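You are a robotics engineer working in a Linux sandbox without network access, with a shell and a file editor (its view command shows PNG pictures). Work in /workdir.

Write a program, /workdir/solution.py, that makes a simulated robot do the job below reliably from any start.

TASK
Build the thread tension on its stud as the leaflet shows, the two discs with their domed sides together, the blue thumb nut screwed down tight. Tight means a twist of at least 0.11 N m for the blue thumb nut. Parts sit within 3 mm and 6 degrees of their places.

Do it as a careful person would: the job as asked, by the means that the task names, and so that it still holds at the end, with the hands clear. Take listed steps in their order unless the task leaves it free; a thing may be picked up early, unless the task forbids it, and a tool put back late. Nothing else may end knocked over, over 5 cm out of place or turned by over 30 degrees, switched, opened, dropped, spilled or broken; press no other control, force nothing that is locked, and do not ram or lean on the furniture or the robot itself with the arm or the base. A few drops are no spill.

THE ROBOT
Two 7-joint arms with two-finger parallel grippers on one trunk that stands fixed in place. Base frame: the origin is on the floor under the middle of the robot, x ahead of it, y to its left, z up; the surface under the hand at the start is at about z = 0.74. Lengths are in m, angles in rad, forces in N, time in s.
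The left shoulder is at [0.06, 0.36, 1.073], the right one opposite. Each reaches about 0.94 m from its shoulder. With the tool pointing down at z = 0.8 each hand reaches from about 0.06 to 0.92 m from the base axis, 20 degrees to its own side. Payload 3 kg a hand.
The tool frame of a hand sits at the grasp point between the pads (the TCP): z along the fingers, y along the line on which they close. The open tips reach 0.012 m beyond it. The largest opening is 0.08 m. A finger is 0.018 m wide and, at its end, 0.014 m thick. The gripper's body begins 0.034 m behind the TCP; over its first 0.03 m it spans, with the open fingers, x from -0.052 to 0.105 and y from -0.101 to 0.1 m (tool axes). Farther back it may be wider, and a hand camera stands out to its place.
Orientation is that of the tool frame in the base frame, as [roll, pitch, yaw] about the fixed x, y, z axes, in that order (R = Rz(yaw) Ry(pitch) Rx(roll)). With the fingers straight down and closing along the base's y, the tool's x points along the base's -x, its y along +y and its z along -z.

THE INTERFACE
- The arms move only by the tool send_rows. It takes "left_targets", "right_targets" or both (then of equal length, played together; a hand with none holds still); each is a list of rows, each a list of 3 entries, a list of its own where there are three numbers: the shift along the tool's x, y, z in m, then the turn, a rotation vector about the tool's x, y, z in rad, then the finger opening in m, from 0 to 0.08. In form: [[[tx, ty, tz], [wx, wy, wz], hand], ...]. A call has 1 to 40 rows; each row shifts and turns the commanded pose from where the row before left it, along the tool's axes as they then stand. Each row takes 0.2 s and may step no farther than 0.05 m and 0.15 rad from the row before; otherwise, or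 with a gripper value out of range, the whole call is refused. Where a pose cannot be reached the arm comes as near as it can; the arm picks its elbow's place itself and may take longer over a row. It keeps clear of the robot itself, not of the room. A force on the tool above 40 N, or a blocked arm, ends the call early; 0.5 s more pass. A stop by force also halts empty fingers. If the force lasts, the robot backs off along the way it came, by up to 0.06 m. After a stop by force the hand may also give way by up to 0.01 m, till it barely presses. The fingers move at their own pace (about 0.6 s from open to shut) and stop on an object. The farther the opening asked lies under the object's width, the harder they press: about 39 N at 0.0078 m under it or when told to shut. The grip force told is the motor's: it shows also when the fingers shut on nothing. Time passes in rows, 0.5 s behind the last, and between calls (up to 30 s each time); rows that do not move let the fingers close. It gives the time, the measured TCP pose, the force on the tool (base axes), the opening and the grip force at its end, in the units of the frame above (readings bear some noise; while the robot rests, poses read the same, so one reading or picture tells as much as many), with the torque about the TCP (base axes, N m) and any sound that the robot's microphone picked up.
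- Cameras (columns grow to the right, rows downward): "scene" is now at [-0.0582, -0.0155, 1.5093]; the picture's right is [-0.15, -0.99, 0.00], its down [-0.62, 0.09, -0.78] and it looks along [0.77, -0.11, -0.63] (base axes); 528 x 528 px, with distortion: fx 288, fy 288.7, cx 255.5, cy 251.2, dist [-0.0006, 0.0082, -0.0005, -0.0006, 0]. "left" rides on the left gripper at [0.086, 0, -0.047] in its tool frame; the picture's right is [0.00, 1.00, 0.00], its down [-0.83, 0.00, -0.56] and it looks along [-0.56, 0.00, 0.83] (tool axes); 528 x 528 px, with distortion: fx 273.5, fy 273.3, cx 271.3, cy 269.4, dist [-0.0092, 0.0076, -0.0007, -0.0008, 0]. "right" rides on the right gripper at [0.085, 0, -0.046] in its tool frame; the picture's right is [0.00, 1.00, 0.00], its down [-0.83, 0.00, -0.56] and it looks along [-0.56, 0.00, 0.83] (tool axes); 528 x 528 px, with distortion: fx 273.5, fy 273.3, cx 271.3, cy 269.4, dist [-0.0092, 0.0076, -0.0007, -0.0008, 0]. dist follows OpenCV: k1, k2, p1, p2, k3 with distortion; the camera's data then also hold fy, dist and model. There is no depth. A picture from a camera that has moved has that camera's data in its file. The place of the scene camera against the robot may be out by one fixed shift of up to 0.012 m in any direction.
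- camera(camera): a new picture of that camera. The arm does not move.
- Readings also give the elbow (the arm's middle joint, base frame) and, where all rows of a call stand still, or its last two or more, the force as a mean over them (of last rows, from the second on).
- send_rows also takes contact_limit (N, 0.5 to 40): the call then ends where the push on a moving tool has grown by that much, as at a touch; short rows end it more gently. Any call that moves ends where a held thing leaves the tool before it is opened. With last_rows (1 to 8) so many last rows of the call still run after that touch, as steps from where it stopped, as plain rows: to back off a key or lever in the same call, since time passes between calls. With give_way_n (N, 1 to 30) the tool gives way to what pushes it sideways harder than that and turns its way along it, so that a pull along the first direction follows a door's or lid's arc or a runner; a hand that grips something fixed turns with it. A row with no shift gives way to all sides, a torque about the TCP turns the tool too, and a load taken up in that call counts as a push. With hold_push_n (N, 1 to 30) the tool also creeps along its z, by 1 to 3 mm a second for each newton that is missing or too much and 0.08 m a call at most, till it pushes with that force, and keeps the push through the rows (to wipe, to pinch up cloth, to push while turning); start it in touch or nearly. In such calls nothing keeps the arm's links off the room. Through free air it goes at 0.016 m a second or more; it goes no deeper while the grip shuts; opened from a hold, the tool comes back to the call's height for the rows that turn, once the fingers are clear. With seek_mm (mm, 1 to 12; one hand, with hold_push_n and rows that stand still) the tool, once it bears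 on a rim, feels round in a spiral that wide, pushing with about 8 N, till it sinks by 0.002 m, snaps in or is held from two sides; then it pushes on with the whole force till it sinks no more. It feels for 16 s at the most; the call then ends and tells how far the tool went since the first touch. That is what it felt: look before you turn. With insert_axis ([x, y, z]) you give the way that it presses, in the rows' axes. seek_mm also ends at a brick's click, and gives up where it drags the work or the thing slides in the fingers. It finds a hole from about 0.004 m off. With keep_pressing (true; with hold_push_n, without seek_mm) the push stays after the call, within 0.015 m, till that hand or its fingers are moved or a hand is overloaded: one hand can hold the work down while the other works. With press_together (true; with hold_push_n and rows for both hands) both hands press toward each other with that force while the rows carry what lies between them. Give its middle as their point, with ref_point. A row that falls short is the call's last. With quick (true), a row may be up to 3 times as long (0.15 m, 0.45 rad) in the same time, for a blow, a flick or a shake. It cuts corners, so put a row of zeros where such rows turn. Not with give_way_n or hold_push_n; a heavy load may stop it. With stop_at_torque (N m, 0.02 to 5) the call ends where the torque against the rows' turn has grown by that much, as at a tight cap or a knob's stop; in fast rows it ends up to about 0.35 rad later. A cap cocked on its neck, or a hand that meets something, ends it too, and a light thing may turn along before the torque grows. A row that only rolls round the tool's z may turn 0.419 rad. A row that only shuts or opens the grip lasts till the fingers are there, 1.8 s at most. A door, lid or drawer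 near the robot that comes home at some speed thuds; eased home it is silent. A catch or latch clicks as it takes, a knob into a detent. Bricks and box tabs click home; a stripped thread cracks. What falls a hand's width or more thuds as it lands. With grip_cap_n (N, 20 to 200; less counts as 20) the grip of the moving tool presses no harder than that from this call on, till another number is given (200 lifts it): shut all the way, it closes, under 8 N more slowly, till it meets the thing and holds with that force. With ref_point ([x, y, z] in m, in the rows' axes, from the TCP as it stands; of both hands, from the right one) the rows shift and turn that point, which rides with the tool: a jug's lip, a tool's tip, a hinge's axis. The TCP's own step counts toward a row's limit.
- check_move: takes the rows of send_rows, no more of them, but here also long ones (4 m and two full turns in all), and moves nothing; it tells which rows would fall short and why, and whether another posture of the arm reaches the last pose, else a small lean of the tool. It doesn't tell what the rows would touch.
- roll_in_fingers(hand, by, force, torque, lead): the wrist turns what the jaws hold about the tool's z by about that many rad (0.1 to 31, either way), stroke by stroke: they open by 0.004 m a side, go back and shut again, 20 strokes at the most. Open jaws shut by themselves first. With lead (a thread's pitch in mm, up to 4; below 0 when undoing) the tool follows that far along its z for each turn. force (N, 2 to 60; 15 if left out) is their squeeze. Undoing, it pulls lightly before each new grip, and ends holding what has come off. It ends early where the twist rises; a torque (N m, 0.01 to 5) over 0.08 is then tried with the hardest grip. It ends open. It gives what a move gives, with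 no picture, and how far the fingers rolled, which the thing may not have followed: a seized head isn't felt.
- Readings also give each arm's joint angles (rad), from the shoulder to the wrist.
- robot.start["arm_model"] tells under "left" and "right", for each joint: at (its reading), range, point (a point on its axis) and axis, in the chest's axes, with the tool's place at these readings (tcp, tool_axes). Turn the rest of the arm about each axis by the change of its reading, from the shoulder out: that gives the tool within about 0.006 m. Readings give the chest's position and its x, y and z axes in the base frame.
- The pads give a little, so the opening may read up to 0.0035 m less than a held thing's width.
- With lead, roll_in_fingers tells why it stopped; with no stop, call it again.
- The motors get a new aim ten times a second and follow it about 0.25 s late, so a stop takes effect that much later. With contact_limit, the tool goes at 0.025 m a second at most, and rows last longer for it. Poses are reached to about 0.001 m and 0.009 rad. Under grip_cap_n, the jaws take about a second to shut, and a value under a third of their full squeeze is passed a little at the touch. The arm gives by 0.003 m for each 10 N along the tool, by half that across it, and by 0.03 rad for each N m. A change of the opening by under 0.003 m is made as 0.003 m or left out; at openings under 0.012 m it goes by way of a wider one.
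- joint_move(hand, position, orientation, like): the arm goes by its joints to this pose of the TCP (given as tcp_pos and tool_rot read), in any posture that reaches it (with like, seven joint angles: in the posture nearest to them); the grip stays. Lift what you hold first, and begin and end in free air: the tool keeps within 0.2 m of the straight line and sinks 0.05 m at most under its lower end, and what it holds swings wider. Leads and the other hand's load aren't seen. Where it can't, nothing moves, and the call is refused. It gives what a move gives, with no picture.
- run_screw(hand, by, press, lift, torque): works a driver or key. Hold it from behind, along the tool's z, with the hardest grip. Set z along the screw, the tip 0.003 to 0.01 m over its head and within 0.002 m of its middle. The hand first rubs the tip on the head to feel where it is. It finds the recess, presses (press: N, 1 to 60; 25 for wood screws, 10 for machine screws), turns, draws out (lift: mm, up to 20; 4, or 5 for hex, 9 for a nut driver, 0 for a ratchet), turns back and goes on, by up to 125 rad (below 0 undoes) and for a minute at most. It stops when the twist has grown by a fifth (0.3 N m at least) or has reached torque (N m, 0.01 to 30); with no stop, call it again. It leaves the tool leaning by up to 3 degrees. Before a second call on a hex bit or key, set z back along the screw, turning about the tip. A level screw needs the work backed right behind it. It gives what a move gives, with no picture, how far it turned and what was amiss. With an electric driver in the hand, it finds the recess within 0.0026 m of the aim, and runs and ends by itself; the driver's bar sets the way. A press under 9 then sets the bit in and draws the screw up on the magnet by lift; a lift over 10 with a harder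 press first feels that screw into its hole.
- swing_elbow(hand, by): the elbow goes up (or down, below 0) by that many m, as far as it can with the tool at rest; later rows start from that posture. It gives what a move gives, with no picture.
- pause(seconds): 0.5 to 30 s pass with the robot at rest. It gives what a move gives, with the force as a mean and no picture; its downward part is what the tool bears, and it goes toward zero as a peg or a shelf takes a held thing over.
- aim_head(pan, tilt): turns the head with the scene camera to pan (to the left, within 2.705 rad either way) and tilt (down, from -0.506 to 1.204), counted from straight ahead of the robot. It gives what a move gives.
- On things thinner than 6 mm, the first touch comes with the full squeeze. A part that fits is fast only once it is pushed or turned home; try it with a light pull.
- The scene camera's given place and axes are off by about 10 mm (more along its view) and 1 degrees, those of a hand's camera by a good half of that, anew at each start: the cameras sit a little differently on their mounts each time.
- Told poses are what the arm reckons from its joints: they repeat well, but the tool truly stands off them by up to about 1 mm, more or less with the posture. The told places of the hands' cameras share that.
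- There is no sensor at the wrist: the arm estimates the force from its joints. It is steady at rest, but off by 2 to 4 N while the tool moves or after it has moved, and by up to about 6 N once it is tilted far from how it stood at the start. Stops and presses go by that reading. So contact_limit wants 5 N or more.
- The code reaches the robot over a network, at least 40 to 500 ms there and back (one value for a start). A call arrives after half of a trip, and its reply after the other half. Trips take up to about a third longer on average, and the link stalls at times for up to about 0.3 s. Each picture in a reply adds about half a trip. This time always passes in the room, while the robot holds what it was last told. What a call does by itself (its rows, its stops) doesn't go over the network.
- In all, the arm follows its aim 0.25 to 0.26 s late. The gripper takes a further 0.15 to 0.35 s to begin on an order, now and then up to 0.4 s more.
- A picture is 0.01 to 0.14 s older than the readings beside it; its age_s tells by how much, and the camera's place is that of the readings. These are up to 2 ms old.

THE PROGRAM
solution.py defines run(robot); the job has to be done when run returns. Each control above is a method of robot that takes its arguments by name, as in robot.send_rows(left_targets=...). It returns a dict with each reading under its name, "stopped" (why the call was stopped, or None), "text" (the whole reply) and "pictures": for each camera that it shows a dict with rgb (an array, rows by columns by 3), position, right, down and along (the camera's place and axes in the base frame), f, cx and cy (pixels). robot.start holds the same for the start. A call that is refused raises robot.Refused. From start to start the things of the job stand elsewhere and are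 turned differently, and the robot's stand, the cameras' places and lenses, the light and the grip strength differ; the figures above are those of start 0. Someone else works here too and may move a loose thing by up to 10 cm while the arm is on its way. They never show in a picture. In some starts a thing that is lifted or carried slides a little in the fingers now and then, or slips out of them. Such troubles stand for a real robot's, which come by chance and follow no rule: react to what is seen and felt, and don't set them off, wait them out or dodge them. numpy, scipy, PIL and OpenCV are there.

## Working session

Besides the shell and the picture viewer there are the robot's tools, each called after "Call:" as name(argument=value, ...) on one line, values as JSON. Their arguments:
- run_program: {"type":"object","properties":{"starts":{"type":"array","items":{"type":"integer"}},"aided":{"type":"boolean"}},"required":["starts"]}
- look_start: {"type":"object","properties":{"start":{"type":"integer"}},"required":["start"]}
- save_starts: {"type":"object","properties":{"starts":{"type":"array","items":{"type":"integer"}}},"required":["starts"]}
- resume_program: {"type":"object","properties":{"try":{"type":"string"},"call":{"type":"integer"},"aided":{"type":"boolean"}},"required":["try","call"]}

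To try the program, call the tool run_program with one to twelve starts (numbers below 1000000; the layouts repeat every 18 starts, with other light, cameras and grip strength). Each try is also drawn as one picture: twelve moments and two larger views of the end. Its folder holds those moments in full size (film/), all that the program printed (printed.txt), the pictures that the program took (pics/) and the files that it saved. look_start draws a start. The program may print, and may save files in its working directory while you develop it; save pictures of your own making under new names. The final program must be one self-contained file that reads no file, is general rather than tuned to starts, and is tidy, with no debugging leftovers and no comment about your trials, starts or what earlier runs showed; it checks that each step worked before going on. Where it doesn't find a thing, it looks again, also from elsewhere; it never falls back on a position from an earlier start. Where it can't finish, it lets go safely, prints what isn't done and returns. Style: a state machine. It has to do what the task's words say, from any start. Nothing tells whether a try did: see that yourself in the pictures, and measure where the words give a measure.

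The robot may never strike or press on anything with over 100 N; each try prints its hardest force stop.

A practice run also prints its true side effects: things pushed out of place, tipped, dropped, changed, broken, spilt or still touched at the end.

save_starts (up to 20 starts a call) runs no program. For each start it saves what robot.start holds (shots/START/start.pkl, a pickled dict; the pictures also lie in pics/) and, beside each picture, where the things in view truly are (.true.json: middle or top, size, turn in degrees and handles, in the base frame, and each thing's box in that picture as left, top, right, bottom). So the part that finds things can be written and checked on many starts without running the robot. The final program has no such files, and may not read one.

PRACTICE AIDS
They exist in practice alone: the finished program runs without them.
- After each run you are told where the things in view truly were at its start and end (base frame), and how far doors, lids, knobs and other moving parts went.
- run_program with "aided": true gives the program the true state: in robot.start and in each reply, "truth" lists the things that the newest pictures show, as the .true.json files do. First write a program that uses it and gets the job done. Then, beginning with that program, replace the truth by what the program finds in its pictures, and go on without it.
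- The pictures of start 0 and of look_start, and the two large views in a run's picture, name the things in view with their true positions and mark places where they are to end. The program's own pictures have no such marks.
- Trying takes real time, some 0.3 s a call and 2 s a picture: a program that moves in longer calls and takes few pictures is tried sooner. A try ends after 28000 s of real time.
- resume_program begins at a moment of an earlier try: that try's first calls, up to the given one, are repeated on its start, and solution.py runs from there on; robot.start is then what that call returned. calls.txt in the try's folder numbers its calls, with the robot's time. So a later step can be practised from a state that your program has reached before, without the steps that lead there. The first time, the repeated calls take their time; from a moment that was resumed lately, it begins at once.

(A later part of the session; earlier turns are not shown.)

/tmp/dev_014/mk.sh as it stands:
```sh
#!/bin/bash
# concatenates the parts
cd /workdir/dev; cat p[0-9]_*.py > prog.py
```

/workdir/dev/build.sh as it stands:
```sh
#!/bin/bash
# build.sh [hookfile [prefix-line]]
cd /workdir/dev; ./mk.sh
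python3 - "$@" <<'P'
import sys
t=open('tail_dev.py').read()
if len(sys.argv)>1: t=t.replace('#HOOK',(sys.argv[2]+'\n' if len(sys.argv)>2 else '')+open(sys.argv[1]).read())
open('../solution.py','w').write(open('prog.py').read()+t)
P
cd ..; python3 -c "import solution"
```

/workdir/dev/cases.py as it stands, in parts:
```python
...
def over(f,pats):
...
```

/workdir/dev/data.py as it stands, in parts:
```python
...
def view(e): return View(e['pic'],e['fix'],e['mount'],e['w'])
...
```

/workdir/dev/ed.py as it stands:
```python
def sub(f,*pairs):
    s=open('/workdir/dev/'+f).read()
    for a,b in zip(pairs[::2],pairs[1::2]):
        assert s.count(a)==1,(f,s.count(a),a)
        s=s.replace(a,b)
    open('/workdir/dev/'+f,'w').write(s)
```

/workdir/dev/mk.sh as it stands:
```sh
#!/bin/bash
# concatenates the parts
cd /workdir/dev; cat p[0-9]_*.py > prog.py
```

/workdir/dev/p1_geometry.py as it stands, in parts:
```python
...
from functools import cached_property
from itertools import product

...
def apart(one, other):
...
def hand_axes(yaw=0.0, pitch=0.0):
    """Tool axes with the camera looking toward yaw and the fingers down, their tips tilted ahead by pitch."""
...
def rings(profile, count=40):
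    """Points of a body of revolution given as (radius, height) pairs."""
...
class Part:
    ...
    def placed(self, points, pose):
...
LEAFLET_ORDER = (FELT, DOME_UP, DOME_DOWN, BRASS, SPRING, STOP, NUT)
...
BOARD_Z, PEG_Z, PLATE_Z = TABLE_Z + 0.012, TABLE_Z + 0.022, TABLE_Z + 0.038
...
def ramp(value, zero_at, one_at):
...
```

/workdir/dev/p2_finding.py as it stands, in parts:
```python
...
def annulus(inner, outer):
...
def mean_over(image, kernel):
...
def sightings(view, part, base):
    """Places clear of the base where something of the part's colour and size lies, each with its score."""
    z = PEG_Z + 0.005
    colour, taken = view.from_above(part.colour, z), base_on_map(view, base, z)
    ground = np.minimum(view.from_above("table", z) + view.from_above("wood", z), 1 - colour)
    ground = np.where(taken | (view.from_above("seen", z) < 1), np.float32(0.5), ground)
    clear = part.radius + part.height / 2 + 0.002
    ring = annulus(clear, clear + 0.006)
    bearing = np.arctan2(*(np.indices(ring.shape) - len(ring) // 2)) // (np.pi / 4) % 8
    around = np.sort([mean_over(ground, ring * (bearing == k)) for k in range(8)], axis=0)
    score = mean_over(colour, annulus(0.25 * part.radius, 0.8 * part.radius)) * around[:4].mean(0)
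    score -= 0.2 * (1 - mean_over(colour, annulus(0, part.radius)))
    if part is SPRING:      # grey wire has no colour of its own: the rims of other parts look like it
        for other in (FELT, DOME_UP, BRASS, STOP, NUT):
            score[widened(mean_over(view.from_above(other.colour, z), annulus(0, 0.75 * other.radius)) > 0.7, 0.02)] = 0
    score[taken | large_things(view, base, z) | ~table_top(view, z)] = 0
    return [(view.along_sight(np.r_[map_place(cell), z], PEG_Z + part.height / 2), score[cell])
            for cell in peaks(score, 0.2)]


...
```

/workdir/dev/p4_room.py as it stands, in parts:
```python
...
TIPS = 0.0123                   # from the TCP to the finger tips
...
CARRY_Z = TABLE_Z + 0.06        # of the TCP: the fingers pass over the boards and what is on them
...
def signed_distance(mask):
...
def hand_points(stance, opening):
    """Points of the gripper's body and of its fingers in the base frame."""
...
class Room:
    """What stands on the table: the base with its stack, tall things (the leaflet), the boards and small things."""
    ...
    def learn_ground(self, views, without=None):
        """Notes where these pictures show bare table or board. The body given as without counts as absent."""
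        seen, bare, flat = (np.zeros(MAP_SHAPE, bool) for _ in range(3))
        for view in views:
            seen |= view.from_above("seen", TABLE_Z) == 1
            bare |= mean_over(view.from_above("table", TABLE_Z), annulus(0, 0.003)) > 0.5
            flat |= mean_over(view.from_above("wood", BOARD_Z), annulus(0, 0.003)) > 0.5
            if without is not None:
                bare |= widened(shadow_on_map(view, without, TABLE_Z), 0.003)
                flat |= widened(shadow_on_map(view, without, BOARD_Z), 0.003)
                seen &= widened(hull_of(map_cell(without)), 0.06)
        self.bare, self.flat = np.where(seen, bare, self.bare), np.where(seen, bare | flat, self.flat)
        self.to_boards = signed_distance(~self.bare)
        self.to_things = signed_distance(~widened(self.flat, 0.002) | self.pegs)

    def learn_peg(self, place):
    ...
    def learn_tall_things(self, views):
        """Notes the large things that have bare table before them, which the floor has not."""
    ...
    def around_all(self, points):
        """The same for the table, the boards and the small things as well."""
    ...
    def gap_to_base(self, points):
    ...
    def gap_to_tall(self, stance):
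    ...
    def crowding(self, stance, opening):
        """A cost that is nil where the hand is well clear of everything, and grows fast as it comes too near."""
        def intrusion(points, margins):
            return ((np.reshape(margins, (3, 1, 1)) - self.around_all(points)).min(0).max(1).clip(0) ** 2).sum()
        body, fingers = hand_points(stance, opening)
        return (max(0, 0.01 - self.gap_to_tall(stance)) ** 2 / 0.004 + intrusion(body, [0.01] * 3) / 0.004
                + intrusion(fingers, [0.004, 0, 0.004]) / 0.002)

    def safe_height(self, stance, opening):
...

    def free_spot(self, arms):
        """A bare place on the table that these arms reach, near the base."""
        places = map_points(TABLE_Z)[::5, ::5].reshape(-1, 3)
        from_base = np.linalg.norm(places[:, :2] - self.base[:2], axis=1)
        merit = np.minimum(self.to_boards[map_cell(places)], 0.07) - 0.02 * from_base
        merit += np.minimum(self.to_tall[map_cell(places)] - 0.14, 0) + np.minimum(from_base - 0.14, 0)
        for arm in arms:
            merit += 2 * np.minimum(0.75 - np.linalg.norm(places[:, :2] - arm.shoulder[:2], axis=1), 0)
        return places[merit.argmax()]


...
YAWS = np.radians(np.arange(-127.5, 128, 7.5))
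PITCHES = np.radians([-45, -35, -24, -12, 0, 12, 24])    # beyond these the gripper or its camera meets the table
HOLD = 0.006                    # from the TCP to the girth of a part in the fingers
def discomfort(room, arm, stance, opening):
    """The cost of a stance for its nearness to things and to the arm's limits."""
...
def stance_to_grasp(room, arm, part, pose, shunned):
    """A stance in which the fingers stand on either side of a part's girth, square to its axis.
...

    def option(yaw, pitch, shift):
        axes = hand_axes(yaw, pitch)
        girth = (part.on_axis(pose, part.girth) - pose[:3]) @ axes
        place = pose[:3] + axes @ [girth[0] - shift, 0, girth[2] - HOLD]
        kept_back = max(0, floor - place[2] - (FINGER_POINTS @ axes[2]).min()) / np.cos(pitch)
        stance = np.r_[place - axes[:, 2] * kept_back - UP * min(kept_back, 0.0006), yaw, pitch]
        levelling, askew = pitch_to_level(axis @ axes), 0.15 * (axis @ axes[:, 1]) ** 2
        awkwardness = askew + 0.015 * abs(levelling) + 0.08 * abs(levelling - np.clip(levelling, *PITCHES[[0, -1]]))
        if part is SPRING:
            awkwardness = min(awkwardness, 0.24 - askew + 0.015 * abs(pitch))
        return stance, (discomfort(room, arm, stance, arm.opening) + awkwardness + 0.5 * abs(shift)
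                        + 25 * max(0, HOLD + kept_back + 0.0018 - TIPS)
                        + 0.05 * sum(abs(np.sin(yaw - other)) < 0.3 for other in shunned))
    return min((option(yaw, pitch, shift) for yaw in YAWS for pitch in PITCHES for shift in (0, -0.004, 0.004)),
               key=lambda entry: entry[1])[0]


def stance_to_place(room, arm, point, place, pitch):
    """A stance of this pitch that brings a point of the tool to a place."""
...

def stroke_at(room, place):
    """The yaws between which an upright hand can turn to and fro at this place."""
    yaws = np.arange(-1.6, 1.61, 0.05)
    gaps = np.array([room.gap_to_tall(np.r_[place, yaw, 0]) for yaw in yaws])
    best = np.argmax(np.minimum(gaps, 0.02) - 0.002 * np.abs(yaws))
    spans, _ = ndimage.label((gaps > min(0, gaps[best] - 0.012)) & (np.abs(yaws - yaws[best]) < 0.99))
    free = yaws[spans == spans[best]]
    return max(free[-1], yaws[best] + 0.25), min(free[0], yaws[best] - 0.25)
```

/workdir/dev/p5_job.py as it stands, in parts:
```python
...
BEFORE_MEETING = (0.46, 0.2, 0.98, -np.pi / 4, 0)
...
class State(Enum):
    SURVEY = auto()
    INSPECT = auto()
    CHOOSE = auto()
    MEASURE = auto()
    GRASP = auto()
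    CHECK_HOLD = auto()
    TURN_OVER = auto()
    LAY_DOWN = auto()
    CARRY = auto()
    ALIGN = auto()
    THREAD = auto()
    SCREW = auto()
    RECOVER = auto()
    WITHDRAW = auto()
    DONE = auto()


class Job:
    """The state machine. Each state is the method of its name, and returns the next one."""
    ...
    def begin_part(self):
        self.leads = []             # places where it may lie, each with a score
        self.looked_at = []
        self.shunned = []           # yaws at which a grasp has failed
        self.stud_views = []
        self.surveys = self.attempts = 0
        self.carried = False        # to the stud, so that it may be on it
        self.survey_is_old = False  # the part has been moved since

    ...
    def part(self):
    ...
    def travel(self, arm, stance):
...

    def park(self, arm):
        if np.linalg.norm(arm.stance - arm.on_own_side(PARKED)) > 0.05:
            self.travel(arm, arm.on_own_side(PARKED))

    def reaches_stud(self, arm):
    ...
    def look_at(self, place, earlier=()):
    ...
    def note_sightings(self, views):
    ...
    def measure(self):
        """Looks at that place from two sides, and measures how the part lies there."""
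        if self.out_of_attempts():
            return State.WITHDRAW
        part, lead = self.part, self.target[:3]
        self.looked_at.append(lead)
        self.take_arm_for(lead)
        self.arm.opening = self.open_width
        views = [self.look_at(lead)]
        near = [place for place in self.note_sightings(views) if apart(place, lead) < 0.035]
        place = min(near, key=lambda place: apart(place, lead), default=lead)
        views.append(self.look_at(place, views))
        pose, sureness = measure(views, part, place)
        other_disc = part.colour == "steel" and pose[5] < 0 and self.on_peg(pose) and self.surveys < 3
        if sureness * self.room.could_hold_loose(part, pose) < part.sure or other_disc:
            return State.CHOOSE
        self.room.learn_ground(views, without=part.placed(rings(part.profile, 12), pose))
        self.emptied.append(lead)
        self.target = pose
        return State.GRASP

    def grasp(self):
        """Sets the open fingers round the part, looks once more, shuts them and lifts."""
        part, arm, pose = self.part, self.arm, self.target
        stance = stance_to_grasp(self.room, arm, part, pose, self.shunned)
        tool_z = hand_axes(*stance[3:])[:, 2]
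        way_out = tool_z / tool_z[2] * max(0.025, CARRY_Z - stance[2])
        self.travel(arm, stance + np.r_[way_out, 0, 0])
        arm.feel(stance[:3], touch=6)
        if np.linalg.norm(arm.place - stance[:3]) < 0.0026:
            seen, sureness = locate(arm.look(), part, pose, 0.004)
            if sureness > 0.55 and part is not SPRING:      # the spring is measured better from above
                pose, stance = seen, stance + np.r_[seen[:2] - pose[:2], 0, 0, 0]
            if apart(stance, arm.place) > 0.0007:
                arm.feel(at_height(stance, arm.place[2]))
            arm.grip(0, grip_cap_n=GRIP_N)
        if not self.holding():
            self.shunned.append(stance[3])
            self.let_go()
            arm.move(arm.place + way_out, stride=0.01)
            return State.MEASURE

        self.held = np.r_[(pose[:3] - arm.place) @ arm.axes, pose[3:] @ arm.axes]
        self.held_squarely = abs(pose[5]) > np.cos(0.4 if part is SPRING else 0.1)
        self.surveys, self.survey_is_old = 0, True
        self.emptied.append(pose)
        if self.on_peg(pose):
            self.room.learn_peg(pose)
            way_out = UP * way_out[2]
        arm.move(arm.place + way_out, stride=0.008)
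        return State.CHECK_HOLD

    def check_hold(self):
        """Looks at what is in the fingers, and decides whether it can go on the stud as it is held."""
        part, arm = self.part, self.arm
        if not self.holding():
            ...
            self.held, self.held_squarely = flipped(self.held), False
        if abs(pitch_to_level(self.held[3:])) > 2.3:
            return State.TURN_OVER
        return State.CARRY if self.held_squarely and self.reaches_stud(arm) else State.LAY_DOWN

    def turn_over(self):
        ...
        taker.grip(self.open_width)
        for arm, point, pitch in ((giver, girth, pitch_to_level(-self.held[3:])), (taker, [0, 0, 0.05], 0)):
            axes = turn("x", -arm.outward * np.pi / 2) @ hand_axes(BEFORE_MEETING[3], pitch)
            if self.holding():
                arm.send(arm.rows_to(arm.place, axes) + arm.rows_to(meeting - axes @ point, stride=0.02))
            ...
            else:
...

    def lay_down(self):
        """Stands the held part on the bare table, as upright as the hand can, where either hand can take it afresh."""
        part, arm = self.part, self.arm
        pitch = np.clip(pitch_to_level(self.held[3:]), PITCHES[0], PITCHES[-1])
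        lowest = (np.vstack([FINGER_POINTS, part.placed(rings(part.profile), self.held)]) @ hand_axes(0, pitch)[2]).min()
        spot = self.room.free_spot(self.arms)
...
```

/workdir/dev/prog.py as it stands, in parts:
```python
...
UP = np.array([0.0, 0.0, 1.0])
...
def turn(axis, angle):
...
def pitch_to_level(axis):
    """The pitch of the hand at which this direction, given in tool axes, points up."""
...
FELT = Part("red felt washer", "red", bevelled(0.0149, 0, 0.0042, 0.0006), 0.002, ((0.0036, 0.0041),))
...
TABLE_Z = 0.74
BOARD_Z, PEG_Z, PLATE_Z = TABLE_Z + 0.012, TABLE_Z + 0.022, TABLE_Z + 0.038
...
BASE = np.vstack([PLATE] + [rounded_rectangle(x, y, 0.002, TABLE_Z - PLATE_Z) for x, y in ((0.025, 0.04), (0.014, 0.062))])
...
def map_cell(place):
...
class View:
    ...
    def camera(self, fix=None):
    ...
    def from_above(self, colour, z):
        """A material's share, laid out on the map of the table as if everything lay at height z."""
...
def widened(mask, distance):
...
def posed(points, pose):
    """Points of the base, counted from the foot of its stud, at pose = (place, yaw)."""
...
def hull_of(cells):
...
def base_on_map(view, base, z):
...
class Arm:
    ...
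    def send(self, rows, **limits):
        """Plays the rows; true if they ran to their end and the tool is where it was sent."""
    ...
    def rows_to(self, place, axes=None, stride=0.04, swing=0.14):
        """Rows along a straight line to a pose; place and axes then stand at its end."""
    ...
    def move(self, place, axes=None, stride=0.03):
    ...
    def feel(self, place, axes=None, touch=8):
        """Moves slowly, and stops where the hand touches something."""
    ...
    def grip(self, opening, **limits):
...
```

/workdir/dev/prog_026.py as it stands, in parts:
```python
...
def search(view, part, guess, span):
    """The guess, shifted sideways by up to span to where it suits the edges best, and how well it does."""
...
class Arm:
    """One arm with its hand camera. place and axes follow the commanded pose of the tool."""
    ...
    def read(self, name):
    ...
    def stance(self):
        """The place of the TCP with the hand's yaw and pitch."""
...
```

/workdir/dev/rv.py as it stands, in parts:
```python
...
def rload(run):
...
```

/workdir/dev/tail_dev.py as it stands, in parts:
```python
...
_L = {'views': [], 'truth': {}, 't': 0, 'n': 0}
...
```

```bash
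cd /workdir/dev; python3 - <<'P'
from ed import sub
sub('p4_room.py',
'''        """A cost that is nil where the hand is well clear of everything, and grows fast as it comes too near."""
        def intrusion(points, margins):
            return ((np.reshape(margins, (3, 1, 1)) - self.around_all(points)).min(0).max(1).clip(0) ** 2).sum()
        body, fingers = hand_points(stance, opening)
        return (max(0, 0.01 - self.gap_to_tall(stance)) ** 2 / 0.004 + intrusion(body, [0.01] * 3) / 0.004
                + intrusion(fingers, [0.004, 0, 0.004]) / 0.002)
''','''        """A cost that is nil where the hand is well clear of everything, grows as it nears, and leaps at a touch."""
        def cost(points, margins, scale):
            gaps = self.around_all(points)
            intrusion = (np.reshape(margins, (3, 1, 1)) - gaps).min(0).max(1).clip(0)
            return (intrusion ** 2 / scale + 0.12 * ramp(gaps.max(0).min(1), -0.0007, -0.0025)).sum()
        body, fingers = hand_points(stance, opening)
        return (max(0, 0.01 - self.gap_to_tall(stance)) ** 2 / 0.004 + cost(body, [0.01] * 3, 0.004)
                + cost(fingers, [0.004, 0, 0.004], 0.002))
''',
'''    def option(yaw, pitch, shift):
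''','''    def option(yaw, pitch, shift=0.0, aside=0.0):
''',
"[girth[0] - shift, 0, girth[2] - HOLD]","[girth[0] - shift, aside, girth[2] - HOLD]",
'''        return stance, (discomfort(room, arm, stance, arm.opening) + awkwardness + 0.5 * abs(shift)
                        + 25 * max(0, HOLD + kept_back + 0.0018 - TIPS)
                        + 0.05 * sum(abs(np.sin(yaw - other)) < 0.3 for other in shunned))
    return min((option(yaw, pitch, shift) for yaw in YAWS for pitch in PITCHES for shift in (0, -0.004, 0.004)),
               key=lambda entry: entry[1])[0]
''','''        failures = sum(1 + (pitch == other[4]) for other in shunned if abs(np.sin(yaw - other[3])) < 0.3)
        return stance, (discomfort(room, arm, stance, arm.opening) + awkwardness + 200 * (shift ** 2 + aside ** 2)
                        + 25 * max(0, HOLD + kept_back + 0.0018 - TIPS) + 0.03 * failures)
    options = sorted(starmap(option, product(YAWS, PITCHES)), key=lambda entry: entry[1])
    if options[0][1] > 0.004:       # in a tight spot, the part need not lie in the middle of the fingers
        options = [option(*stance[3:], shift, aside) for stance, _ in options[:80]
                   for shift in (-0.0065, -0.0035, 0, 0.0035, 0.0065) for aside in (-0.003, 0, 0.003)]
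    return min(options, key=lambda entry: entry[1])[0]
''')
sub('p1_geometry.py','import product','import product, starmap')
sub('p5_job.py','self.shunned.append(stance[3])','self.shunned.append(stance)','# yaws at which a grasp has failed','# stances in which a grasp has failed')
P
./mk.sh
cat > t_gp.py <<'P'
from cases import *
import prog_026 as old, re
class A:
    def __init__(s,side,op): s.outward=1 if side=='left' else -1; s.shoulder=np.array([.06,.36*s.outward,1.073]); s.opening=op
    strain=Arm.strain
def one(r):
    L=rload(r); out=[]; log=open(f'/workdir/runs/{r}/log.txt').read().splitlines(); seen=[]
    for n,l in enumerate(log):
        m=re.match(r'  view(\d+)',l)
        if m: k=int(m[1])
        m=re.match(r'GRASP t\S+ #(\d+) built(\d) \[([^\]]+)\]',l)
        if not m: continue
        pose=np.array(m[3].split(),float)*[1e-3,1e-3,1e-3,1,1,1]; b=int(m[2]); part=LEAFLET_ORDER[b]
        if any(np.linalg.norm(pose[:3]-p[:3])<.003 for p in seen): continue
        seen.append(pose)
        room=Room(L[k]['base']); room.stack_top=PLATE_Z+sum(p.height for p in LEAFLET_ORDER[:b])
        S=[V(e) for e in L[:k] if e['state']=='SURVEY'][-2:]; room.learn_ground(S); room.learn_tall_things(S)
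        room.learn_ground([V(L[k-1]),V(L[k])],without=part.placed(rings(part.profile,12),pose))
        a=A(L[k]['h'],2*part.radius+.011); t=time.time(); s=stance_to_grasp(room,a,part,pose,[]); t=time.time()-t
        was=np.array(re.search(r'\[([^\]]+)\]',log[n+1])[1].split(),float)*[1e-3,1e-3,1e-3,1,1]
        nxt=next(x for x in log[n+1:] if re.match('[A-Z_]+ t',x)).split()[0]
        rel=lambda s:np.r_[(pose[:3]-s[:3])@hand_axes(*s[3:])*1e3,np.degrees(s[3:])].round().astype(int)
        if abs(rel(s)-rel(was)).max()>1: out.append(f'{r[1:3]}_{r[9:]}#{m[1]} p{b} z{pose[2]*1e3:.0f} d{apart(pose,room.base)*1e3:.0f} {rel(was)} {nxt[:2]} -> {rel(s)} c{room.crowding(s,a.opening):.3f} {t:.1f}s')
    return out
if __name__=='__main__': print('\n'.join(over(one,sys.argv[1:])))
P
OMP_NUM_THREADS=1 python3 t_gp.py '026_*'
```

```text
26_72#37 p0 z780 d23 [ -4   0  10 -22   0] CH -> [  0  -3  10 -53   0] c0.028 0.9s
26_72#84 p1 z742 d89 [  4   0   9 -60   0] CH -> [  4   3   9 -60   0] c0.024 0.9s
26_72#194 p3 z742 d56 [  4   0  10 128   0] CH -> [ -6  -3  10 -38   0] c0.056 0.9s
26_72#287 p4 z749 d137 [  0   0   8 -90   0] CH -> [10  0  6  0 12] c0.005 0.9s
26_72#299 p4 z749 d147 [-10   0   3 -90 -45] CH -> [-12   0   3 -90 -45] c0.005 0.9s
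26_72#355 p5 z780 d33 [ 0  0 10 22  0] CH -> [-6  3 10 -7  0] c0.008 0.9s
26_73#192 p3 z747 d96 [-4  0  6 90  0] CH -> [-4 -3  6 90  0] c0.007 0.9s
26_74#37 p0 z746 d67 [ 0  0  8 60 12] CH -> [ 0 -3  8 60 12] c0.000 0.9s
26_74#115 p1 z742 d52 [4 0 9 0 0] CH -> [6 0 9 0 0] c0.044 0.9s
26_74#163 p2 z754 d186 [0 0 9 7 0] CH -> [0 0 9 0 0] c0.000 0.2s
26_74#206 p3 z746 d62 [  0   0   7 -75  12] ME -> [ -7   3   8 -30  12] c0.212 0.9s
26_74#216 p3 z745 d59 [  4   0   8 -53  12] ME -> [ -7   3  10 -15  12] c0.220 0.9s
26_74#315 p3 z742 d58 [  4   0  11 -30  12] ME -> [  6   3  11 -38  24] c0.161 0.9s
26_74#414 p3 z742 d59 [  4   0  11 -30  12] ME -> [ -6  -3  12 128 -45] c0.073 0.9s
26_76#196 p4 z749 d144 [-10   0   3  75 -45] CH -> [ -6   0   3  75 -45] c0.001 0.9s
26_76#210 p4 z749 d147 [0 0 3 7 0] CH -> [0 0 3 0 0] c0.000 0.2s
26_76#280 p5 z742 d51 [ 4  0 12  0 24] CH -> [ 6  3 11  7 24] c0.029 0.9s
26_77#37 p0 z742 d40 [-4  0 10 -7  0] ME -> [-4  0 12 -7 12] c0.031 0.9s
26_78#86 p1 z780 d22 [  4   0   9 -75   0] CH -> [  0   3  11 -82  12] c0.015 0.9s
26_78#134 p2 z758 d274 [ -4   0   7  68 -12] CH -> [  0   0   7  53 -12] c0.000 0.9s
26_78#199 p3 z742 d72 [ -4   0  10 -83   0] CH -> [  6   0  10 -68  12] c0.000 0.9s
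26_78#293 p5 z742 d209 [  0   0  12 -15  12] CH -> [ 0  0 12  0 12] c0.029 0.9s
26_79#38 p0 z744 d65 [ -4   0   8 105   0] CH -> [-6 -3  8 98  0] c0.013 0.9s
26_79#106 p1 z748 d99 [ -4   0   5 -68   0] ME -> [ -4   3   5 -68   0] c0.188 0.9s
26_79#292 p5 z750 d89 [-4  0  7 37 24] ME -> [  0   3   6 -15   0] c0.022 1.0s
26_79#308 p5 z748 d88 [  4   0   6 -22   0] ME -> [  4   3   6 -22   0] c0.012 0.9s
26_79#328 p5 z748 d78 [  0   0   6 -45   0] ME -> [  7   0   6 -30   0] c0.007 0.9s
26_79#339 p5 z751 d83 [ 4  0  6 90  0] ME -> [ 4  3  6 90  0] c0.002 0.9s
26_79#349 p5 z747 d73 [  4   0   6 -22   0] CH -> [  7   0   6 -22   0] c0.024 0.9s
26_79#404 p6 z784 d46 [ 0  0  7 83  0] CH -> [  0  -3   7  82 -12] c0.002 0.9s
```

```bash
cd /workdir/dev; python3 - <<'P'
from ed import sub
sub('p4_room.py',
'''        failures = sum(1 + (pitch == other[4]) for other in shunned if abs(np.sin(yaw - other[3])) < 0.3)
        return stance, (discomfort(room, arm, stance, arm.opening) + awkwardness + 200 * (shift ** 2 + aside ** 2)
                        + 25 * max(0, HOLD + kept_back + 0.0018 - TIPS) + 0.03 * failures)
''','''        poor_hold = (shift / 0.017) ** 4 + 1.5 * abs(aside) + 25 * max(0, HOLD + kept_back + 0.0018 - TIPS)
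        failures = sum(1 + (pitch == other[4]) for other in shunned if abs(np.sin(yaw - other[3])) < 0.3)
        return stance, discomfort(room, arm, stance, arm.opening) + awkwardness + poor_hold + 0.03 * failures
''')
P
./mk.sh; cat > /tmp/v.py <<'P'
import sys; sys.path.insert(0,'/workdir/dev')
from t_gp import *
L=rload('026_start77'); k=11; part=FELT; pose=np.array([.6045,-.1845,.7421,0,0,1])
room=Room(L[k]['base']); S=[V(e) for e in L[:k] if e['state']=='SURVEY'][-2:]; room.learn_ground(S); room.learn_tall_things(S)
room.learn_ground([V(L[k-1]),V(L[k])],without=part.placed(rings(part.profile,12),pose)); print(room.base)
a=A('right',.041); s0=stance_to_grasp(room,a,part,pose,[])
for s in (s0,np.r_[pose[:3]-hand_axes(-.13,.42)@[.0065,0,.0107],-.13,.42],np.r_[pose[:3]-hand_axes(-.13,.42)@[.0035,0,.012],-.13,.42]):
    print(s,(pose[:3]-s[:3])@hand_axes(*s[3:])*1e3,room.crowding(s,.041))
    for P in hand_points(s,.041): print((room.around_all(P).max(0).min(1)*1e3).round(1))
P
OMP_NUM_THREADS=1 python3 /tmp/v.py
```

```text
[ 0.645 -0.188  0.778 -0.224]
[ 0.598 -0.184  0.753 -0.131  0.209] [-3.646  0.    12.228] 0.031462750824173435
[11.6 13.1 41.6 20.1  9.1 15.1 22.1 -0.7 35.3 30.   8.4]
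[ 8.   9.1 19.7 48.3 16.1 23.1 30.1 35.1 -0.6  3.   4.5]
[ 0.606 -0.185  0.755 -0.13   0.42 ] [ 6.5  0.  10.7] 0.31401226791137027
[12.8 13.5 40.6 26.4  9.7 16.5 22.7  3.3 12.4 24.6  8.9]
[ 5.4 -0.4 10.2 38.7 13.4 15.  22.  27.  -0.4 -5.  -4.2]
[ 0.603 -0.184  0.754 -0.13   0.42 ] [ 3.5  0.  12. ] 0.25054717877610855
[13.5 16.4 40.5 26.9 12.9 18.9 25.9  6.5 12.4 24.6  8.8]
[ 5.5  2.8 13.4 42.  13.7 17.7 24.7 29.7 -0.4 -3.4 -2.1]
```

```bash
cd /workdir/dev; python3 - <<'P'
from ed import sub
sub('p4_room.py',
'''            seen |= view.from_above("seen", TABLE_Z) == 1
''','''            seen |= (view.from_above("seen", TABLE_Z) == 1) & ~base_on_map(view, self.base, TABLE_Z)
''',
'''        self.to_boards = signed_distance(~self.bare)
        self.to_things = signed_distance(~widened(self.flat, 0.002) | self.pegs)
''','''        off_base = ~widened(hull_of(map_cell(posed(BASE, self.base))), 0.004)
        self.to_boards = signed_distance(off_base & ~self.bare)
        self.to_things = signed_distance(off_base & ~widened(self.flat, 0.002) | self.pegs)
''')
P
./mk.sh; OMP_NUM_THREADS=1 python3 t_gp.py '026_*'; cat t_sg.py
```

```text
26_72#37 p0 z780 d23 [ -4   0  10 -22   0] CH -> [  0  -3  10 -53   0] c0.028 0.9s
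26_72#194 p3 z742 d56 [  4   0  10 128   0] CH -> [  3   0  11 -45  12] c0.045 0.9s
26_72#287 p4 z749 d137 [  0   0   8 -90   0] CH -> [ 7  0  6 -7 12] c0.004 0.9s
26_72#403 p6 z746 d149 [  0   0   8   0 -12] CH -> [ 0  0  6 -7  0] c0.002 0.2s
26_73#192 p3 z747 d96 [-4  0  6 90  0] CH -> [-4 -3  6 90  0] c0.007 0.9s
26_74#115 p1 z742 d52 [4 0 9 0 0] CH -> [6 0 9 0 0] c0.044 0.9s
26_74#163 p2 z754 d186 [0 0 9 7 0] CH -> [0 0 9 0 0] c0.000 0.2s
26_74#206 p3 z746 d62 [  0   0   7 -75  12] ME -> [ -6   0   6 105 -35] c0.037 0.9s
26_74#216 p3 z745 d59 [  4   0   8 -53  12] ME -> [ -3   0  10 105 -35] c0.093 0.9s
26_74#315 p3 z742 d58 [  4   0  11 -30  12] ME -> [  3   0  12 -68  24] c0.123 0.9s
26_74#414 p3 z742 d59 [  4   0  11 -30  12] ME -> [  6   3  11 -45  24] c0.012 0.9s
26_76#196 p4 z749 d144 [-10   0   3  75 -45] CH -> [ -6   0   3  75 -45] c0.001 0.9s
26_76#210 p4 z749 d147 [0 0 3 7 0] CH -> [0 0 3 0 0] c0.000 0.2s
26_76#280 p5 z742 d51 [ 4  0 12  0 24] CH -> [ 6  3 11  7 24] c0.026 0.9s
26_77#37 p0 z742 d40 [-4  0 10 -7  0] ME -> [ 3  0 12 -7 24] c0.004 0.9s
26_78#86 p1 z780 d22 [  4   0   9 -75   0] CH -> [ -6   3   9 -68   0] c0.022 0.9s
26_78#134 p2 z758 d274 [ -4   0   7  68 -12] CH -> [  0   0   7  53 -12] c0.000 0.9s
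26_78#246 p4 z749 d91 [  0   0   3 -60   0] CH -> [ 0  0  3 75  0] c0.003 0.9s
26_78#293 p5 z742 d209 [  0   0  12 -15  12] CH -> [ 0  0 12  0 12] c0.029 0.9s
26_79#106 p1 z748 d99 [ -4   0   5 -68   0] ME -> [  6  -3   5 -22  12] c0.106 0.9s
26_79#292 p5 z750 d89 [-4  0  7 37 24] ME -> [  0   3   6 -15   0] c0.022 0.9s
26_79#308 p5 z748 d88 [  4   0   6 -22   0] ME -> [  4   3   6 -22   0] c0.012 0.9s
26_79#328 p5 z748 d78 [  0   0   6 -45   0] ME -> [  3   0   6 -22   0] c0.031 0.9s
26_79#349 p5 z747 d73 [  4   0   6 -22   0] CH -> [  4   0   6 -30   0] c0.024 0.9s
from cases import *
def one(r):
    L=rload(r); base=next(e['base'] for e in L[3:] if e['base'] is not None); out=[]
    room=Room(base); room.learn_ground([V(e) for e in L[:2]]); room.learn_tall_things([V(e) for e in L[:2]])
    for i,e in enumerate(L):
        if not(i<2 or e['built']==4 and e['state'] in('SURVEY','DROPSURVEY','INSPECT')): continue
        c,t=truth_of(dict(e,built=4)); v=V(e)
        if c is None or apart(c,base)<.005: continue
        px=v.pixels(c); vis=(px>8).all() and (px<520).all() and not v.hand_mask[int(px[1]),int(px[0])]
        S=sightings(v,SPRING,base)+([(p,s/2) for p,s in sightings_by_shape(v,SPRING,base)] if e['state']=='INSPECT' else [])
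        S=[(p,s) for p,s in S if room.to_tall[map_cell(p)]>-.01]
        hit=[s for p,s in S if apart(v.along_sight(c,p[2]),p)<.014]; miss=[s for p,s in S if apart(v.along_sight(c,p[2]),p)>=.014]
        out.append(f"{i}{e['state'][0]}:"+(f"{max(hit+[0]):.2f}" if vis else '-')+f"/{max(miss+[0]):.2f}")
    return [r[:3]+r[9:]+' '+' '.join(out).replace('0.00','0').replace('0.','.')]
if __name__=='__main__': print('\n'.join(over(one,sys.argv[1:] or ['017_*','018_*','019_*'])))
```

```bash
cd /workdir/dev; python3 - <<'P'
from ed import sub
sub('p2_finding.py',
'''            score[widened(mean_over(view.from_above(other.colour, z), annulus(0, 0.75 * other.radius)) > 0.7, 0.02)] = 0
''','''            middles = mean_over(view.from_above(other.colour, z), annulus(0, 0.75 * other.radius)) > 0.7
            score[widened(middles, 0.02)] *= 0.6
''')
P
./mk.sh; OMP_NUM_THREADS=1 python3 t_sg.py '026_*' '024_*' '019_*'
```

```text
02672 0S:.99/.53 1S:.92/.51 73S:.95/.50 74S:.92/.32 75I:-/0 83S:1.00/.52 84S:.99/.28 85I:.99/0
02673 0S:.75/.51 1S:-/.51 77S:0/.52 78S:-/.50 79I:-/0 82S:.21/.49 83S:-/.40 84I:0/0 85S:0/.54 86S:-/.51 87I:-/0 88S:0/.45 89S:-/.41 90I:0/.38 97I:-/.20 98S:-/.50 99S:0/.52 100I:-/.51 105S:0/.47 106S:-/.40 107I:-/0 110S:0/.53 111S:-/.55 112I:-/0 113S:0/.45 114S:-/.40 115I:-/0 118I:-/0
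02674 0S:.85/.38 1S:-/.54
02675 0S:.86/.56 1S:-/.51 90S:.99/.57 91S:-/.55 92I:-/0 97S:.97/.56 98S:-/.53 99I:-/0
02676 0S:.95/.52 1S:-/.50 56S:.97/.54 57S:.98/.54 58I:-/0 70S:.99/.54 71S:.98/.53 72I:-/0
02677 0S:.93/.33 1S:.67/.53
02678 0S:.97/.55 1S:-/.53 78S:.96/.54 79S:.83/.53 80I:.90/0
02679 0S:.94/.48 1S:-/.41
02462 0S:.99/.55 1S:-/.48
02463 0S:.95/.52 1S:-/.49
02464 0S:.85/.42 1S:-/.38
02465 0S:.79/.55 1S:-/.54
02466 0S:.90/.42 1S:-/.41
02467 0S:.90/.53 1S:-/.51
02468 0S:.94/.54 1S:-/.47
02469 0S:.97/.52 1S:-/.52
02470 0S:.89/.53 1S:-/.56
02471 0S:.99/.53 1S:-/.52 90S:-/0 91S:-/.53 92I:-/0 99S:-/.46 100S:.46/.74 101I:-/0 110S:0/.75 111S:-/.38 112I:-/0 115S:-/0 116S:.75/.44 117I:-/.24
01954 0S:.95/.56 1S:.91/.54 60S:.93/.34 61S:.95/.30 62I:-/0 66S:.76/.54 67S:.93/0 68I:-/0 72S:.95/.44 73S:.88/.23 74I:-/0 79S:.50/.53 80S:.94/.34 81I:.92/0 89S:.98/.44 90S:-/.37 91I:-/0 100S:.98/.54 101S:-/0 102I:-/0
01955 0S:.90/.54 1S:-/.52 60S:.38/.55 61S:.28/.50 62I:.50/0 67S:.52/.52 68S:-/.41 69I:.64/0
01956 0S:.90/.58 1S:-/.52 68S:.62/0 69S:0/.55 70I:.31/0 84S:.62/.28 85S:0/.46 86I:.27/0
01957 0S:.91/.49 1S:-/.51 79S:.96/.53 80S:-/.42 81I:.93/0
01958 0S:.97/.56 1S:-/.55
01959 0S:.88/.51 1S:.89/.53 77S:.84/.52 78S:.52/.29 79I:.62/0 84S:.31/.46 85S:-/.26 86I:.39/0
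01960 0S:.97/.54 1S:-/.53 141S:.92/.52 142S:.99/.54 143I:.79/0 148S:.98/0 149S:.82/.46 150I:.93/0 156S:.65/.34 157S:.55/.48 158I:.30/0
01961 0S:.94/.50 1S:-/.41
```

```bash
cd /workdir/dev; python3 - <<'P'
from ed import sub
sub('p2_finding.py','*= 0.6','*= 0.3')
sub('p5_job.py','''        views.append(self.look_at(place, views))
''','''        views.append(self.look_at(place, views))
        self.note_sightings(views[1:])
''')
P
cat > hook_resume.py <<'P'
_init = Job.__init__
def init(s, robot):
    for side in ('left', 'right'):
        r = robot.send_rows(**{side + '_targets': [[[0, 0, -0.02], [0, 0, 0], 0.08]] * 6})
    robot.start = dict(r, pictures={side: robot.camera(camera=side)['pictures'][side] for side in ('left', 'right')})
    _init(s, robot)
    s.built = _BUILT[min(_BUILT, key=lambda t: abs(t - r['time']))]; s.attempts = 1; s.carried = True
Job.__init__ = init
_rinit = Room.__init__
def rinit(s, base):
    _rinit(s, base); s.stack_top += sum(p.height for p in LEAFLET_ORDER[:_L['job'].built])
Room.__init__ = rinit
P
cd ..; grep -h "^SURVEY" runs/026_start77/log.txt runs/026_start74/log.txt runs/026_start73/log.txt | grep -E "#(24|193|240) " | cut -c1-30
```

```text
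SURVEY t39.0 #24 built0 [563.5
SURVEY t34.5 #24 built0 [638.8
SURVEY t298.4 #193 built3 [652
SURVEY t36.5 #24 built0 [710.2
SURVEY t433.3 #240 built4 [743
```

```bash
cd /workdir/dev; ./build.sh hook_resume.py '_BUILT={39:0,298:3,433:4}'
```

```text
(no output)
```

Call:
resume_program(try="026_start77", call=24, aided=true)

```text
start 77: the program ran to its end; ended at 506 s after 212 calls; force stops 0; side effects: none; picture: runs/027_start77/film.png
truly, at the start (base frame, m): red felt washer middle [0.564, -0.343, 0.764], turned -126.0 degrees; tension disc middle [0.591, 0.046, 0.764], turned -79.0 degrees; tension disc middle [0.525, -0.397, 0.764], turned -126.0 degrees; brass release washer middle [0.617, -0.084, 0.764], turned -79.0 degrees; cone spring middle [0.579, 0.11, 0.771], turned -79.0 degrees; black stop washer middle [0.603, -0.29, 0.764], turned -126.0 degrees; blue thumb nut middle [0.604, -0.019, 0.768], turned -79.0 degrees; long peg board middle [0.598, 0.013, 0.753], turned -79.0 degrees; short peg board middle [0.564, -0.343, 0.753], turned -126.0 degrees
truly, at the end (base frame, m): red felt washer middle [0.646, -0.189, 0.78], turned -135.0 degrees; tension disc middle [0.646, -0.189, 0.784], turned -78.0 degrees; tension disc middle [0.646, -0.189, 0.789], turned -131.0 degrees; brass release washer middle [0.646, -0.189, 0.793], turned -38.0 degrees; cone spring middle [0.645, -0.188, 0.804], turned -78.0 degrees; black stop washer middle [0.646, -0.188, 0.814], turned -135.0 degrees; blue thumb nut middle [0.646, -0.189, 0.822], turned -91.0 degrees; short peg board middle [0.564, -0.343, 0.753], turned -126.0 degrees
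 built 7 SURV1 MEAS8 GRAS7 LAY_0 TURN0 THRE7 SCRE1
```

Call:
resume_program(try="026_start74", call=193, aided=true)

```text
start 74: the program ran to its end; ended at 886 s after 300 calls; force stops 0; side effects: none; picture: runs/028_start74/film.png
truly, at the start (base frame, m): red felt washer middle [0.638, -0.244, 0.764], turned -82.0 degrees; tension disc middle [0.634, 0.211, 0.764], turned -82.0 degrees; tension disc middle [0.648, -0.309, 0.764], turned -82.0 degrees; brass release washer middle [0.652, 0.08, 0.764], turned -82.0 degrees; cone spring middle [0.625, 0.276, 0.771], turned -82.0 degrees; black stop washer middle [0.629, -0.178, 0.764], turned -82.0 degrees; blue thumb nut middle [0.643, 0.146, 0.768], turned -82.0 degrees; short peg board middle [0.638, -0.244, 0.753], turned -82.0 degrees; long peg board middle [0.639, 0.178, 0.753], turned -82.0 degrees; leaflet middle [0.881, -0.138, 0.873], turned -77.0 degrees
truly, at the end (base frame, m): tension disc middle [0.669, -0.026, 0.784], turned 67.0 degrees; tension disc middle [0.669, -0.026, 0.789], turned -94.0 degrees; brass release washer middle [0.654, 0.034, 0.753], turned 90.0 degrees; cone spring middle [0.625, 0.277, 0.771], turned -82.0 degrees; black stop washer middle [0.63, -0.183, 0.764], turned -82.0 degrees; blue thumb nut middle [0.644, 0.146, 0.768], turned -82.0 degrees; short peg board middle [0.64, -0.247, 0.753], turned -82.0 degrees
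Cannot get the brass release washer into its place.
Not done: brass release washer; cone spring; black stop washer; blue thumb nut built 3 SURV8 MEAS30 GRAS26 LAY_0 TURN0 THRE0 SCRE0
```

Call:
resume_program(try="026_start73", call=240, aided=true)

```text
start 73: the program ran to its end; ended at 994 s after 289 calls; force stops 1, the hardest at 55 N; side effects: tension stop on the floor; picture: runs/029_start73/film.png
truly, at the start (base frame, m): red felt washer middle [0.71, -0.094, 0.764], turned -55.0 degrees; tension disc middle [0.742, 0.372, 0.764], turned -91.0 degrees; tension disc middle [0.748, -0.149, 0.764], turned -55.0 degrees; brass release washer middle [0.741, 0.24, 0.764], turned -91.0 degrees; cone spring middle [0.743, 0.438, 0.771], turned -91.0 degrees; black stop washer middle [0.673, -0.04, 0.764], turned -55.0 degrees; blue thumb nut middle [0.742, 0.306, 0.768], turned -91.0 degrees; short peg board middle [0.71, -0.094, 0.753], turned -55.0 degrees; long peg board middle [0.742, 0.339, 0.753], turned -91.0 degrees
truly, at the end (base frame, m): red felt washer middle [0.796, 0.108, 0.78], turned -68.0 degrees; tension disc middle [0.796, 0.108, 0.784], turned -166.0 degrees; tension disc middle [0.795, 0.108, 0.789], turned -35.0 degrees; brass release washer middle [0.796, 0.108, 0.793], turned 179.0 degrees; cone spring middle [0.796, 0.108, 0.804], turned -99.0 degrees; black stop washer middle [0.254, -0.073, 0.002], turned 57.0 degrees; blue thumb nut middle [0.741, 0.306, 0.768], turned -91.0 degrees
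The cone spring has left the fingers; looking for it.
Cannot find the black stop washer.
Not done: black stop washer; blue thumb nut built 5 SURV14 MEAS30 GRAS3 LAY_1 TURN1 THRE1 SCRE0
```

```bash
cd /workdir; python3 dev/seq.py 02[89]; python3 dev/show.py 029_start73 0 95 | cut -c1-560
```

```text
74  [3#4]S4imgmgmgmgmgmgmgmgmgmgmgmgmgmgmgmgmgmgmgmgmgmgmgmgmgmgmS228iS237iS246immS263iS272iS281iS290im.
73  [4#4]S4imghO23L38S39imS52imS65iS74immmghcti [5#116]mS120immS137immS154immS171immmS192immgmmmS225immmmS250immmS271immS288.

SURVEY #4 | view0 #7 left [550.7 209.9 1081.1 0 -0] w.0796 T[([.763,.319,.761],0)] | view1 #10 right [549.5 -209.9 1079.4 0 0] w.08 T[([.763,.319,.761],0)] | sight [665 -38 770].26 [953 144 770].23 [920 215 770].23 | sight [668 -44 770].26
INSPECT #11 | view2 #13 left [794.7 107.4 856.7 0 -0] w.0796 T[([.763,.319,.761],0)] | stud [796.0 108.5 826.4] .95 | locate [790.4 109.6 804.3 0 0 1.00] .02 | sight | sight_by_shape
MEASURE #13 | view3 #15 left [665.3 -38.6 858.8 0 -0] w.0331 T[([.763,.319,.761],0)] | sight | view4 #17 left [665.2 -38.0 857.4 .92 .01] w.0331 T[([.763,.319,.761],0)] | sight | measure [677.0 -39.1 754.3 .54 .17 -.82] .35
GRASP #17 | grasp [672.1 -40.5 765.8 .26 .21] | view5 #20 left [672.3 -40.7 766.2 .26 .21] w.0331 T[([.763,.319,.761],0)] | locate [674.9 -43.3 754.5 .54 .17 -.82] .11
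CHECK_HOLD #22 | view6 #23 left [665.2 -43.4 800.5 .26 .21] w.0186 T[([.763,.319,.761],0)] | hand [-2.5 .0 12.3 -.38 0 .92] .09
TURN_OVER #23 | SHORT left [469.8 33.3 989.8] [459.9 18.9 989.1 -1.62 1.21] [ .326  .18   .031  2.328  1.452  1.335 -1.663] | #33 t504.7 STOP stopped in row 2 (left hand): the force on the tool passed its limit at 55 N (the readings are from after the stop) (hand on the other arm) |  z=[.4578,.0237,.9908] w=.0323 | SHORT right [460.0 -36.0 980.0] [462.1 -21.1 983.4 -1.59 -1.59] [ 1.077  .255 -.737  2.498  1.972  1.569 -.295]
LAY_DOWN #38 | place [652.5 92.5 752.8 0 0] | The cone spring has left the fingers; looking for it.
SURVEY #39 | view7 #42 right [549.5 -210.0 1080.4 0 -0] w.08 T[([.763,.319,.761],0)] | view8 #45 left [549.9 208.6 1081.2 0 0] w.0798 T[([.763,.319,.761],0)] | sight | sight [954 145 770].37
INSPECT #46 | view9 #48 left [795.7 108.9 856.8 0 -0] w.0798 T[([.763,.319,.761],0)] | stud [796.0 108.3 825.9] .90 | locate [790.6 109.8 803.7 0 0 1.00] .02 | sight | sight_by_shape
MEASURE #48 | view10 #50 left [916.5 155.4 858.1 -.26 .42] w.0329 T[([.763,.319,.761],0)] | sight | view11 #52 left [917.0 155.7 857.7 -.26 .42] w.0329 T[([.763,.319,.761],0)] | sight | measure [997.2 150.2 761.0 .25 -.94 -.25] .35
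SURVEY #52 | view12 #55 left [459.9 338.0 1059.9 .01 -0] w.08 T[([.763,.319,.761],0)] | view13 #58 right [460.3 -339.7 1060.4 0 0] w.08 T[([.763,.319,.761],0)] | sight [908 228 770].24 | sight
INSPECT #59 | view14 #61 left [795.3 108.1 858.6 .79 .01] w.08 T[([.763,.319,.761],0)] | stud [795.9 107.9 826.2] .95 | locate [792.1 103.8 804.0 0 0 1.00] .01 | sight | sight_by_shape
MEASURE #61 | view15 #63 left [890.8 231.2 857.1 -.13 .21] w.0329 T[([.763,.319,.761],0)] | sight | view16 #65 left [875.1 208.9 858.4 .52 .42] w.0329 T[([.763,.319,.761],0)] | sight | measure [958.5 229.1 749.0 -.84 -.48 -.25] .17
SURVEY #65 | view17 #68 left [639.7 161.0 1049.9 0 -0] w.0798 T[([.763,.319,.761],0)] | view18 #71 right [639.1 -159.6 1049.3 .01 0] w.08 T[([.763,.319,.761],0)] | sight | sight
INSPECT #72 | view19 #74 left [796.3 108.1 858.3 -.91 0] w.0798 T[([.763,.319,.761],0)] | stud [795.7 109.0 826.5] .91 | locate [787.5 110.8 804.3 0 0 1.00] .01 | sight | sight_by_shape
SURVEY #74 | view20 #77 left [420.4 161.0 1000.9 0 -0] w.0798 T[([.763,.319,.761],0)] | view21 #80 right [421.2 -159.6 1000.3 0 0] w.08 T[([.763,.319,.761],0)] | sight [892 210 770].26 | sight
INSPECT #81 | view22 #83 left [794.9 108.9 856.9 1.57 -0] w.0798 T[([.763,.319,.761],0)] | stud [796.2 107.7 825.8] .90 | locate [791.7 100.0 803.6 0 0 1.00] .01 | sight [768 278 770].36 [953 211 770].22 | sight_by_shape
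MEASURE #83 | view23 #85 left [769.1 278.3 858.9 0 -0] w.0329 T[([.763,.319,.761],0)] | sight [989 307 770].33 | view24 #87 left [768.7 277.4 857.7 .91 0] w.0329 T[([.763,.319,.761],0)] | sight [769 312 770].23 | measure [753.3 295.7 787.0 .94 -.25 -.25] .16
MEASURE #87 | view25 #89 left [873.0 210.6 857.9 0 .21] w.0329 T[([.763,.319,.761],0)] | sight | view26 #91 left [878.0 221.6 857.9 -.65 .21] w.0329 T[([.763,.319,.761],0)] | sight | measure [900.1 208.5 787.0 -.94 .25 -.25] .01
MEASURE #91 | view27 #93 left [769.0 313.3 858.4 0 0] w.0329 T[([.763,.319,.761],0)] | sight | view28 #95 left [769.2 313.1 857.9 .91 -0] w.0329 T[([.763,.319,.761],0)] | sight | measure [763.6 318.5 760.9 0 0 1.00] .60
GRASP #95 | grasp [763.6 318.5 763.7 .13 0] | view29 #98 left [764.3 317.9 764.4 .13 -0] w.0325 T[([.763,.319,.761],0)] | locate [764.6 319.2 760.7 0 0 1.00] .10
```

```bash
cd /workdir/dev; python3 - <<'P'
from ed import sub
sub('p4_room.py',
'''    def free_spot(self, arms):
''','''    def way_into_open(self, place):
        """The step from a place on the table that leads clearest of the base and the boards."""
        def clearance(way):
            points = np.linspace(place + way / 6, place + way, 6)
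            return np.minimum(self.to_boards[map_cell(points)], self.gap_to_base(points)).clip(0.001, 0.03).prod()
        return max(rings([(0.045, 0)]), key=clearance)

    def free_spot(self, arms):
''',
'''def stroke_at(room, place):
''','''def stance_to_rake(room, arm, place):
    """A stance that sets the lowest edge of the shut fingers on a place."""
    return min((stance_to_place(room, arm, [0.008 * np.sign(pitch), 0, TIPS], place, pitch) for pitch in PITCHES),
               key=lambda stance: discomfort(room, arm, stance, 0) + 0.01 * abs(stance[4]))


def stroke_at(room, place):
''')
sub('p5_job.py',
'''    CHECK_HOLD = auto()
''','''    RAKE = auto()
    CHECK_HOLD = auto()
''',
'''    def park(self, arm):
''','''    def descend(self, stance):
        """Comes down to a stance along the fingers, as far as nothing is in the way; gives the way back."""
        tool_z = hand_axes(*stance[3:])[:, 2]
        way_back = tool_z / tool_z[2] * max(0.025, CARRY_Z - stance[2])
        self.travel(self.arm, stance + np.r_[way_back, 0, 0])
        self.arm.feel(stance[:3], touch=6)
        return way_back

    def park(self, arm):
''',
'''        tool_z = hand_axes(*stance[3:])[:, 2]
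        way_out = tool_z / tool_z[2] * max(0.025, CARRY_Z - stance[2])
        self.travel(arm, stance + np.r_[way_out, 0, 0])
        arm.feel(stance[:3], touch=6)
''','''        way_back = self.descend(stance)
''',
"arm.move(arm.place + way_out, stride=0.01)","arm.move(arm.place + way_back, stride=0.01)",
'''            way_out = UP * way_out[2]
        arm.move(arm.place + way_out, stride=0.008)
        return State.CHECK_HOLD
''','''            way_back = UP * way_back[2]
        arm.move(arm.place + way_back, stride=0.008)
        return State.CHECK_HOLD

    def rake(self):
        """Draws a flat part out of a spot that is too tight for open fingers, with the shut ones on top of it."""
        arm, place = self.arm, self.target[:3]
        arm.grip(0)
        stance, way = stance_to_rake(self.room, arm, place), self.room.way_into_open(place)
        way_back = self.descend(stance)
        if arm.place[2] < stance[2] + 0.007:
            arm.send(arm.rows_to(arm.place) * 3 + arm.rows_to(arm.place + way, stride=0.003),
                     hold_push_n=5, insert_axis=(-arm.axes[2]).tolist(), contact_limit=20)
        arm.move(arm.place + way_back, stride=0.01)
        self.target, self.shunned = place + 0.7 * way, []
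        return State.MEASURE
''',
'''        self.target = pose
        return State.GRASP
''','''        self.target = pose
        lies_flat = part.height < 0.005 and abs(pose[5]) > 0.9 and pose[2] < BOARD_Z
        return State.RAKE if lies_flat and len(self.shunned) > 1 else State.GRASP
''',
'''        if abs(pitch_to_level(self.held[3:])) > 2.3:
            return State.TURN_OVER
        return State.CARRY if self.held_squarely and self.reaches_stud(arm) else State.LAY_DOWN
''','''        if self.held_squarely and self.held[5] > np.cos(0.1):
            return State.TURN_OVER
        return State.CARRY if self.held_squarely and self.held[5] < 0 and self.reaches_stud(arm) else State.LAY_DOWN
''',
'''        for arm, point, pitch in ((giver, girth, pitch_to_level(-self.held[3:])), (taker, [0, 0, 0.05], 0)):
            axes = turn("x", -arm.outward * np.pi / 2) @ hand_axes(BEFORE_MEETING[3], pitch)
''','''        for arm, point in ((giver, girth), (taker, [0, 0, 0.05])):
            axes = turn("x", -arm.outward * np.pi / 2) @ hand_axes(BEFORE_MEETING[3])
''',
'''        """Stands the held part on the bare table, as upright as the hand can, where either hand can take it afresh."""
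        part, arm = self.part, self.arm
        pitch = np.clip(pitch_to_level(self.held[3:]), PITCHES[0], PITCHES[-1])
''','''        """Stands the held part on the bare table, as level as the hand can, where either hand can take it afresh."""
        part, arm = self.part, self.arm
        axis = self.held[3:] if self.held[5] < 0.65 else -self.held[3:]
        pitch = np.clip(pitch_to_level(axis), PITCHES[0], PITCHES[-1])
''')
P
./build.sh hook_resume.py '_BUILT={39:0,298:3,433:4}'
```

```text
(no output)
```

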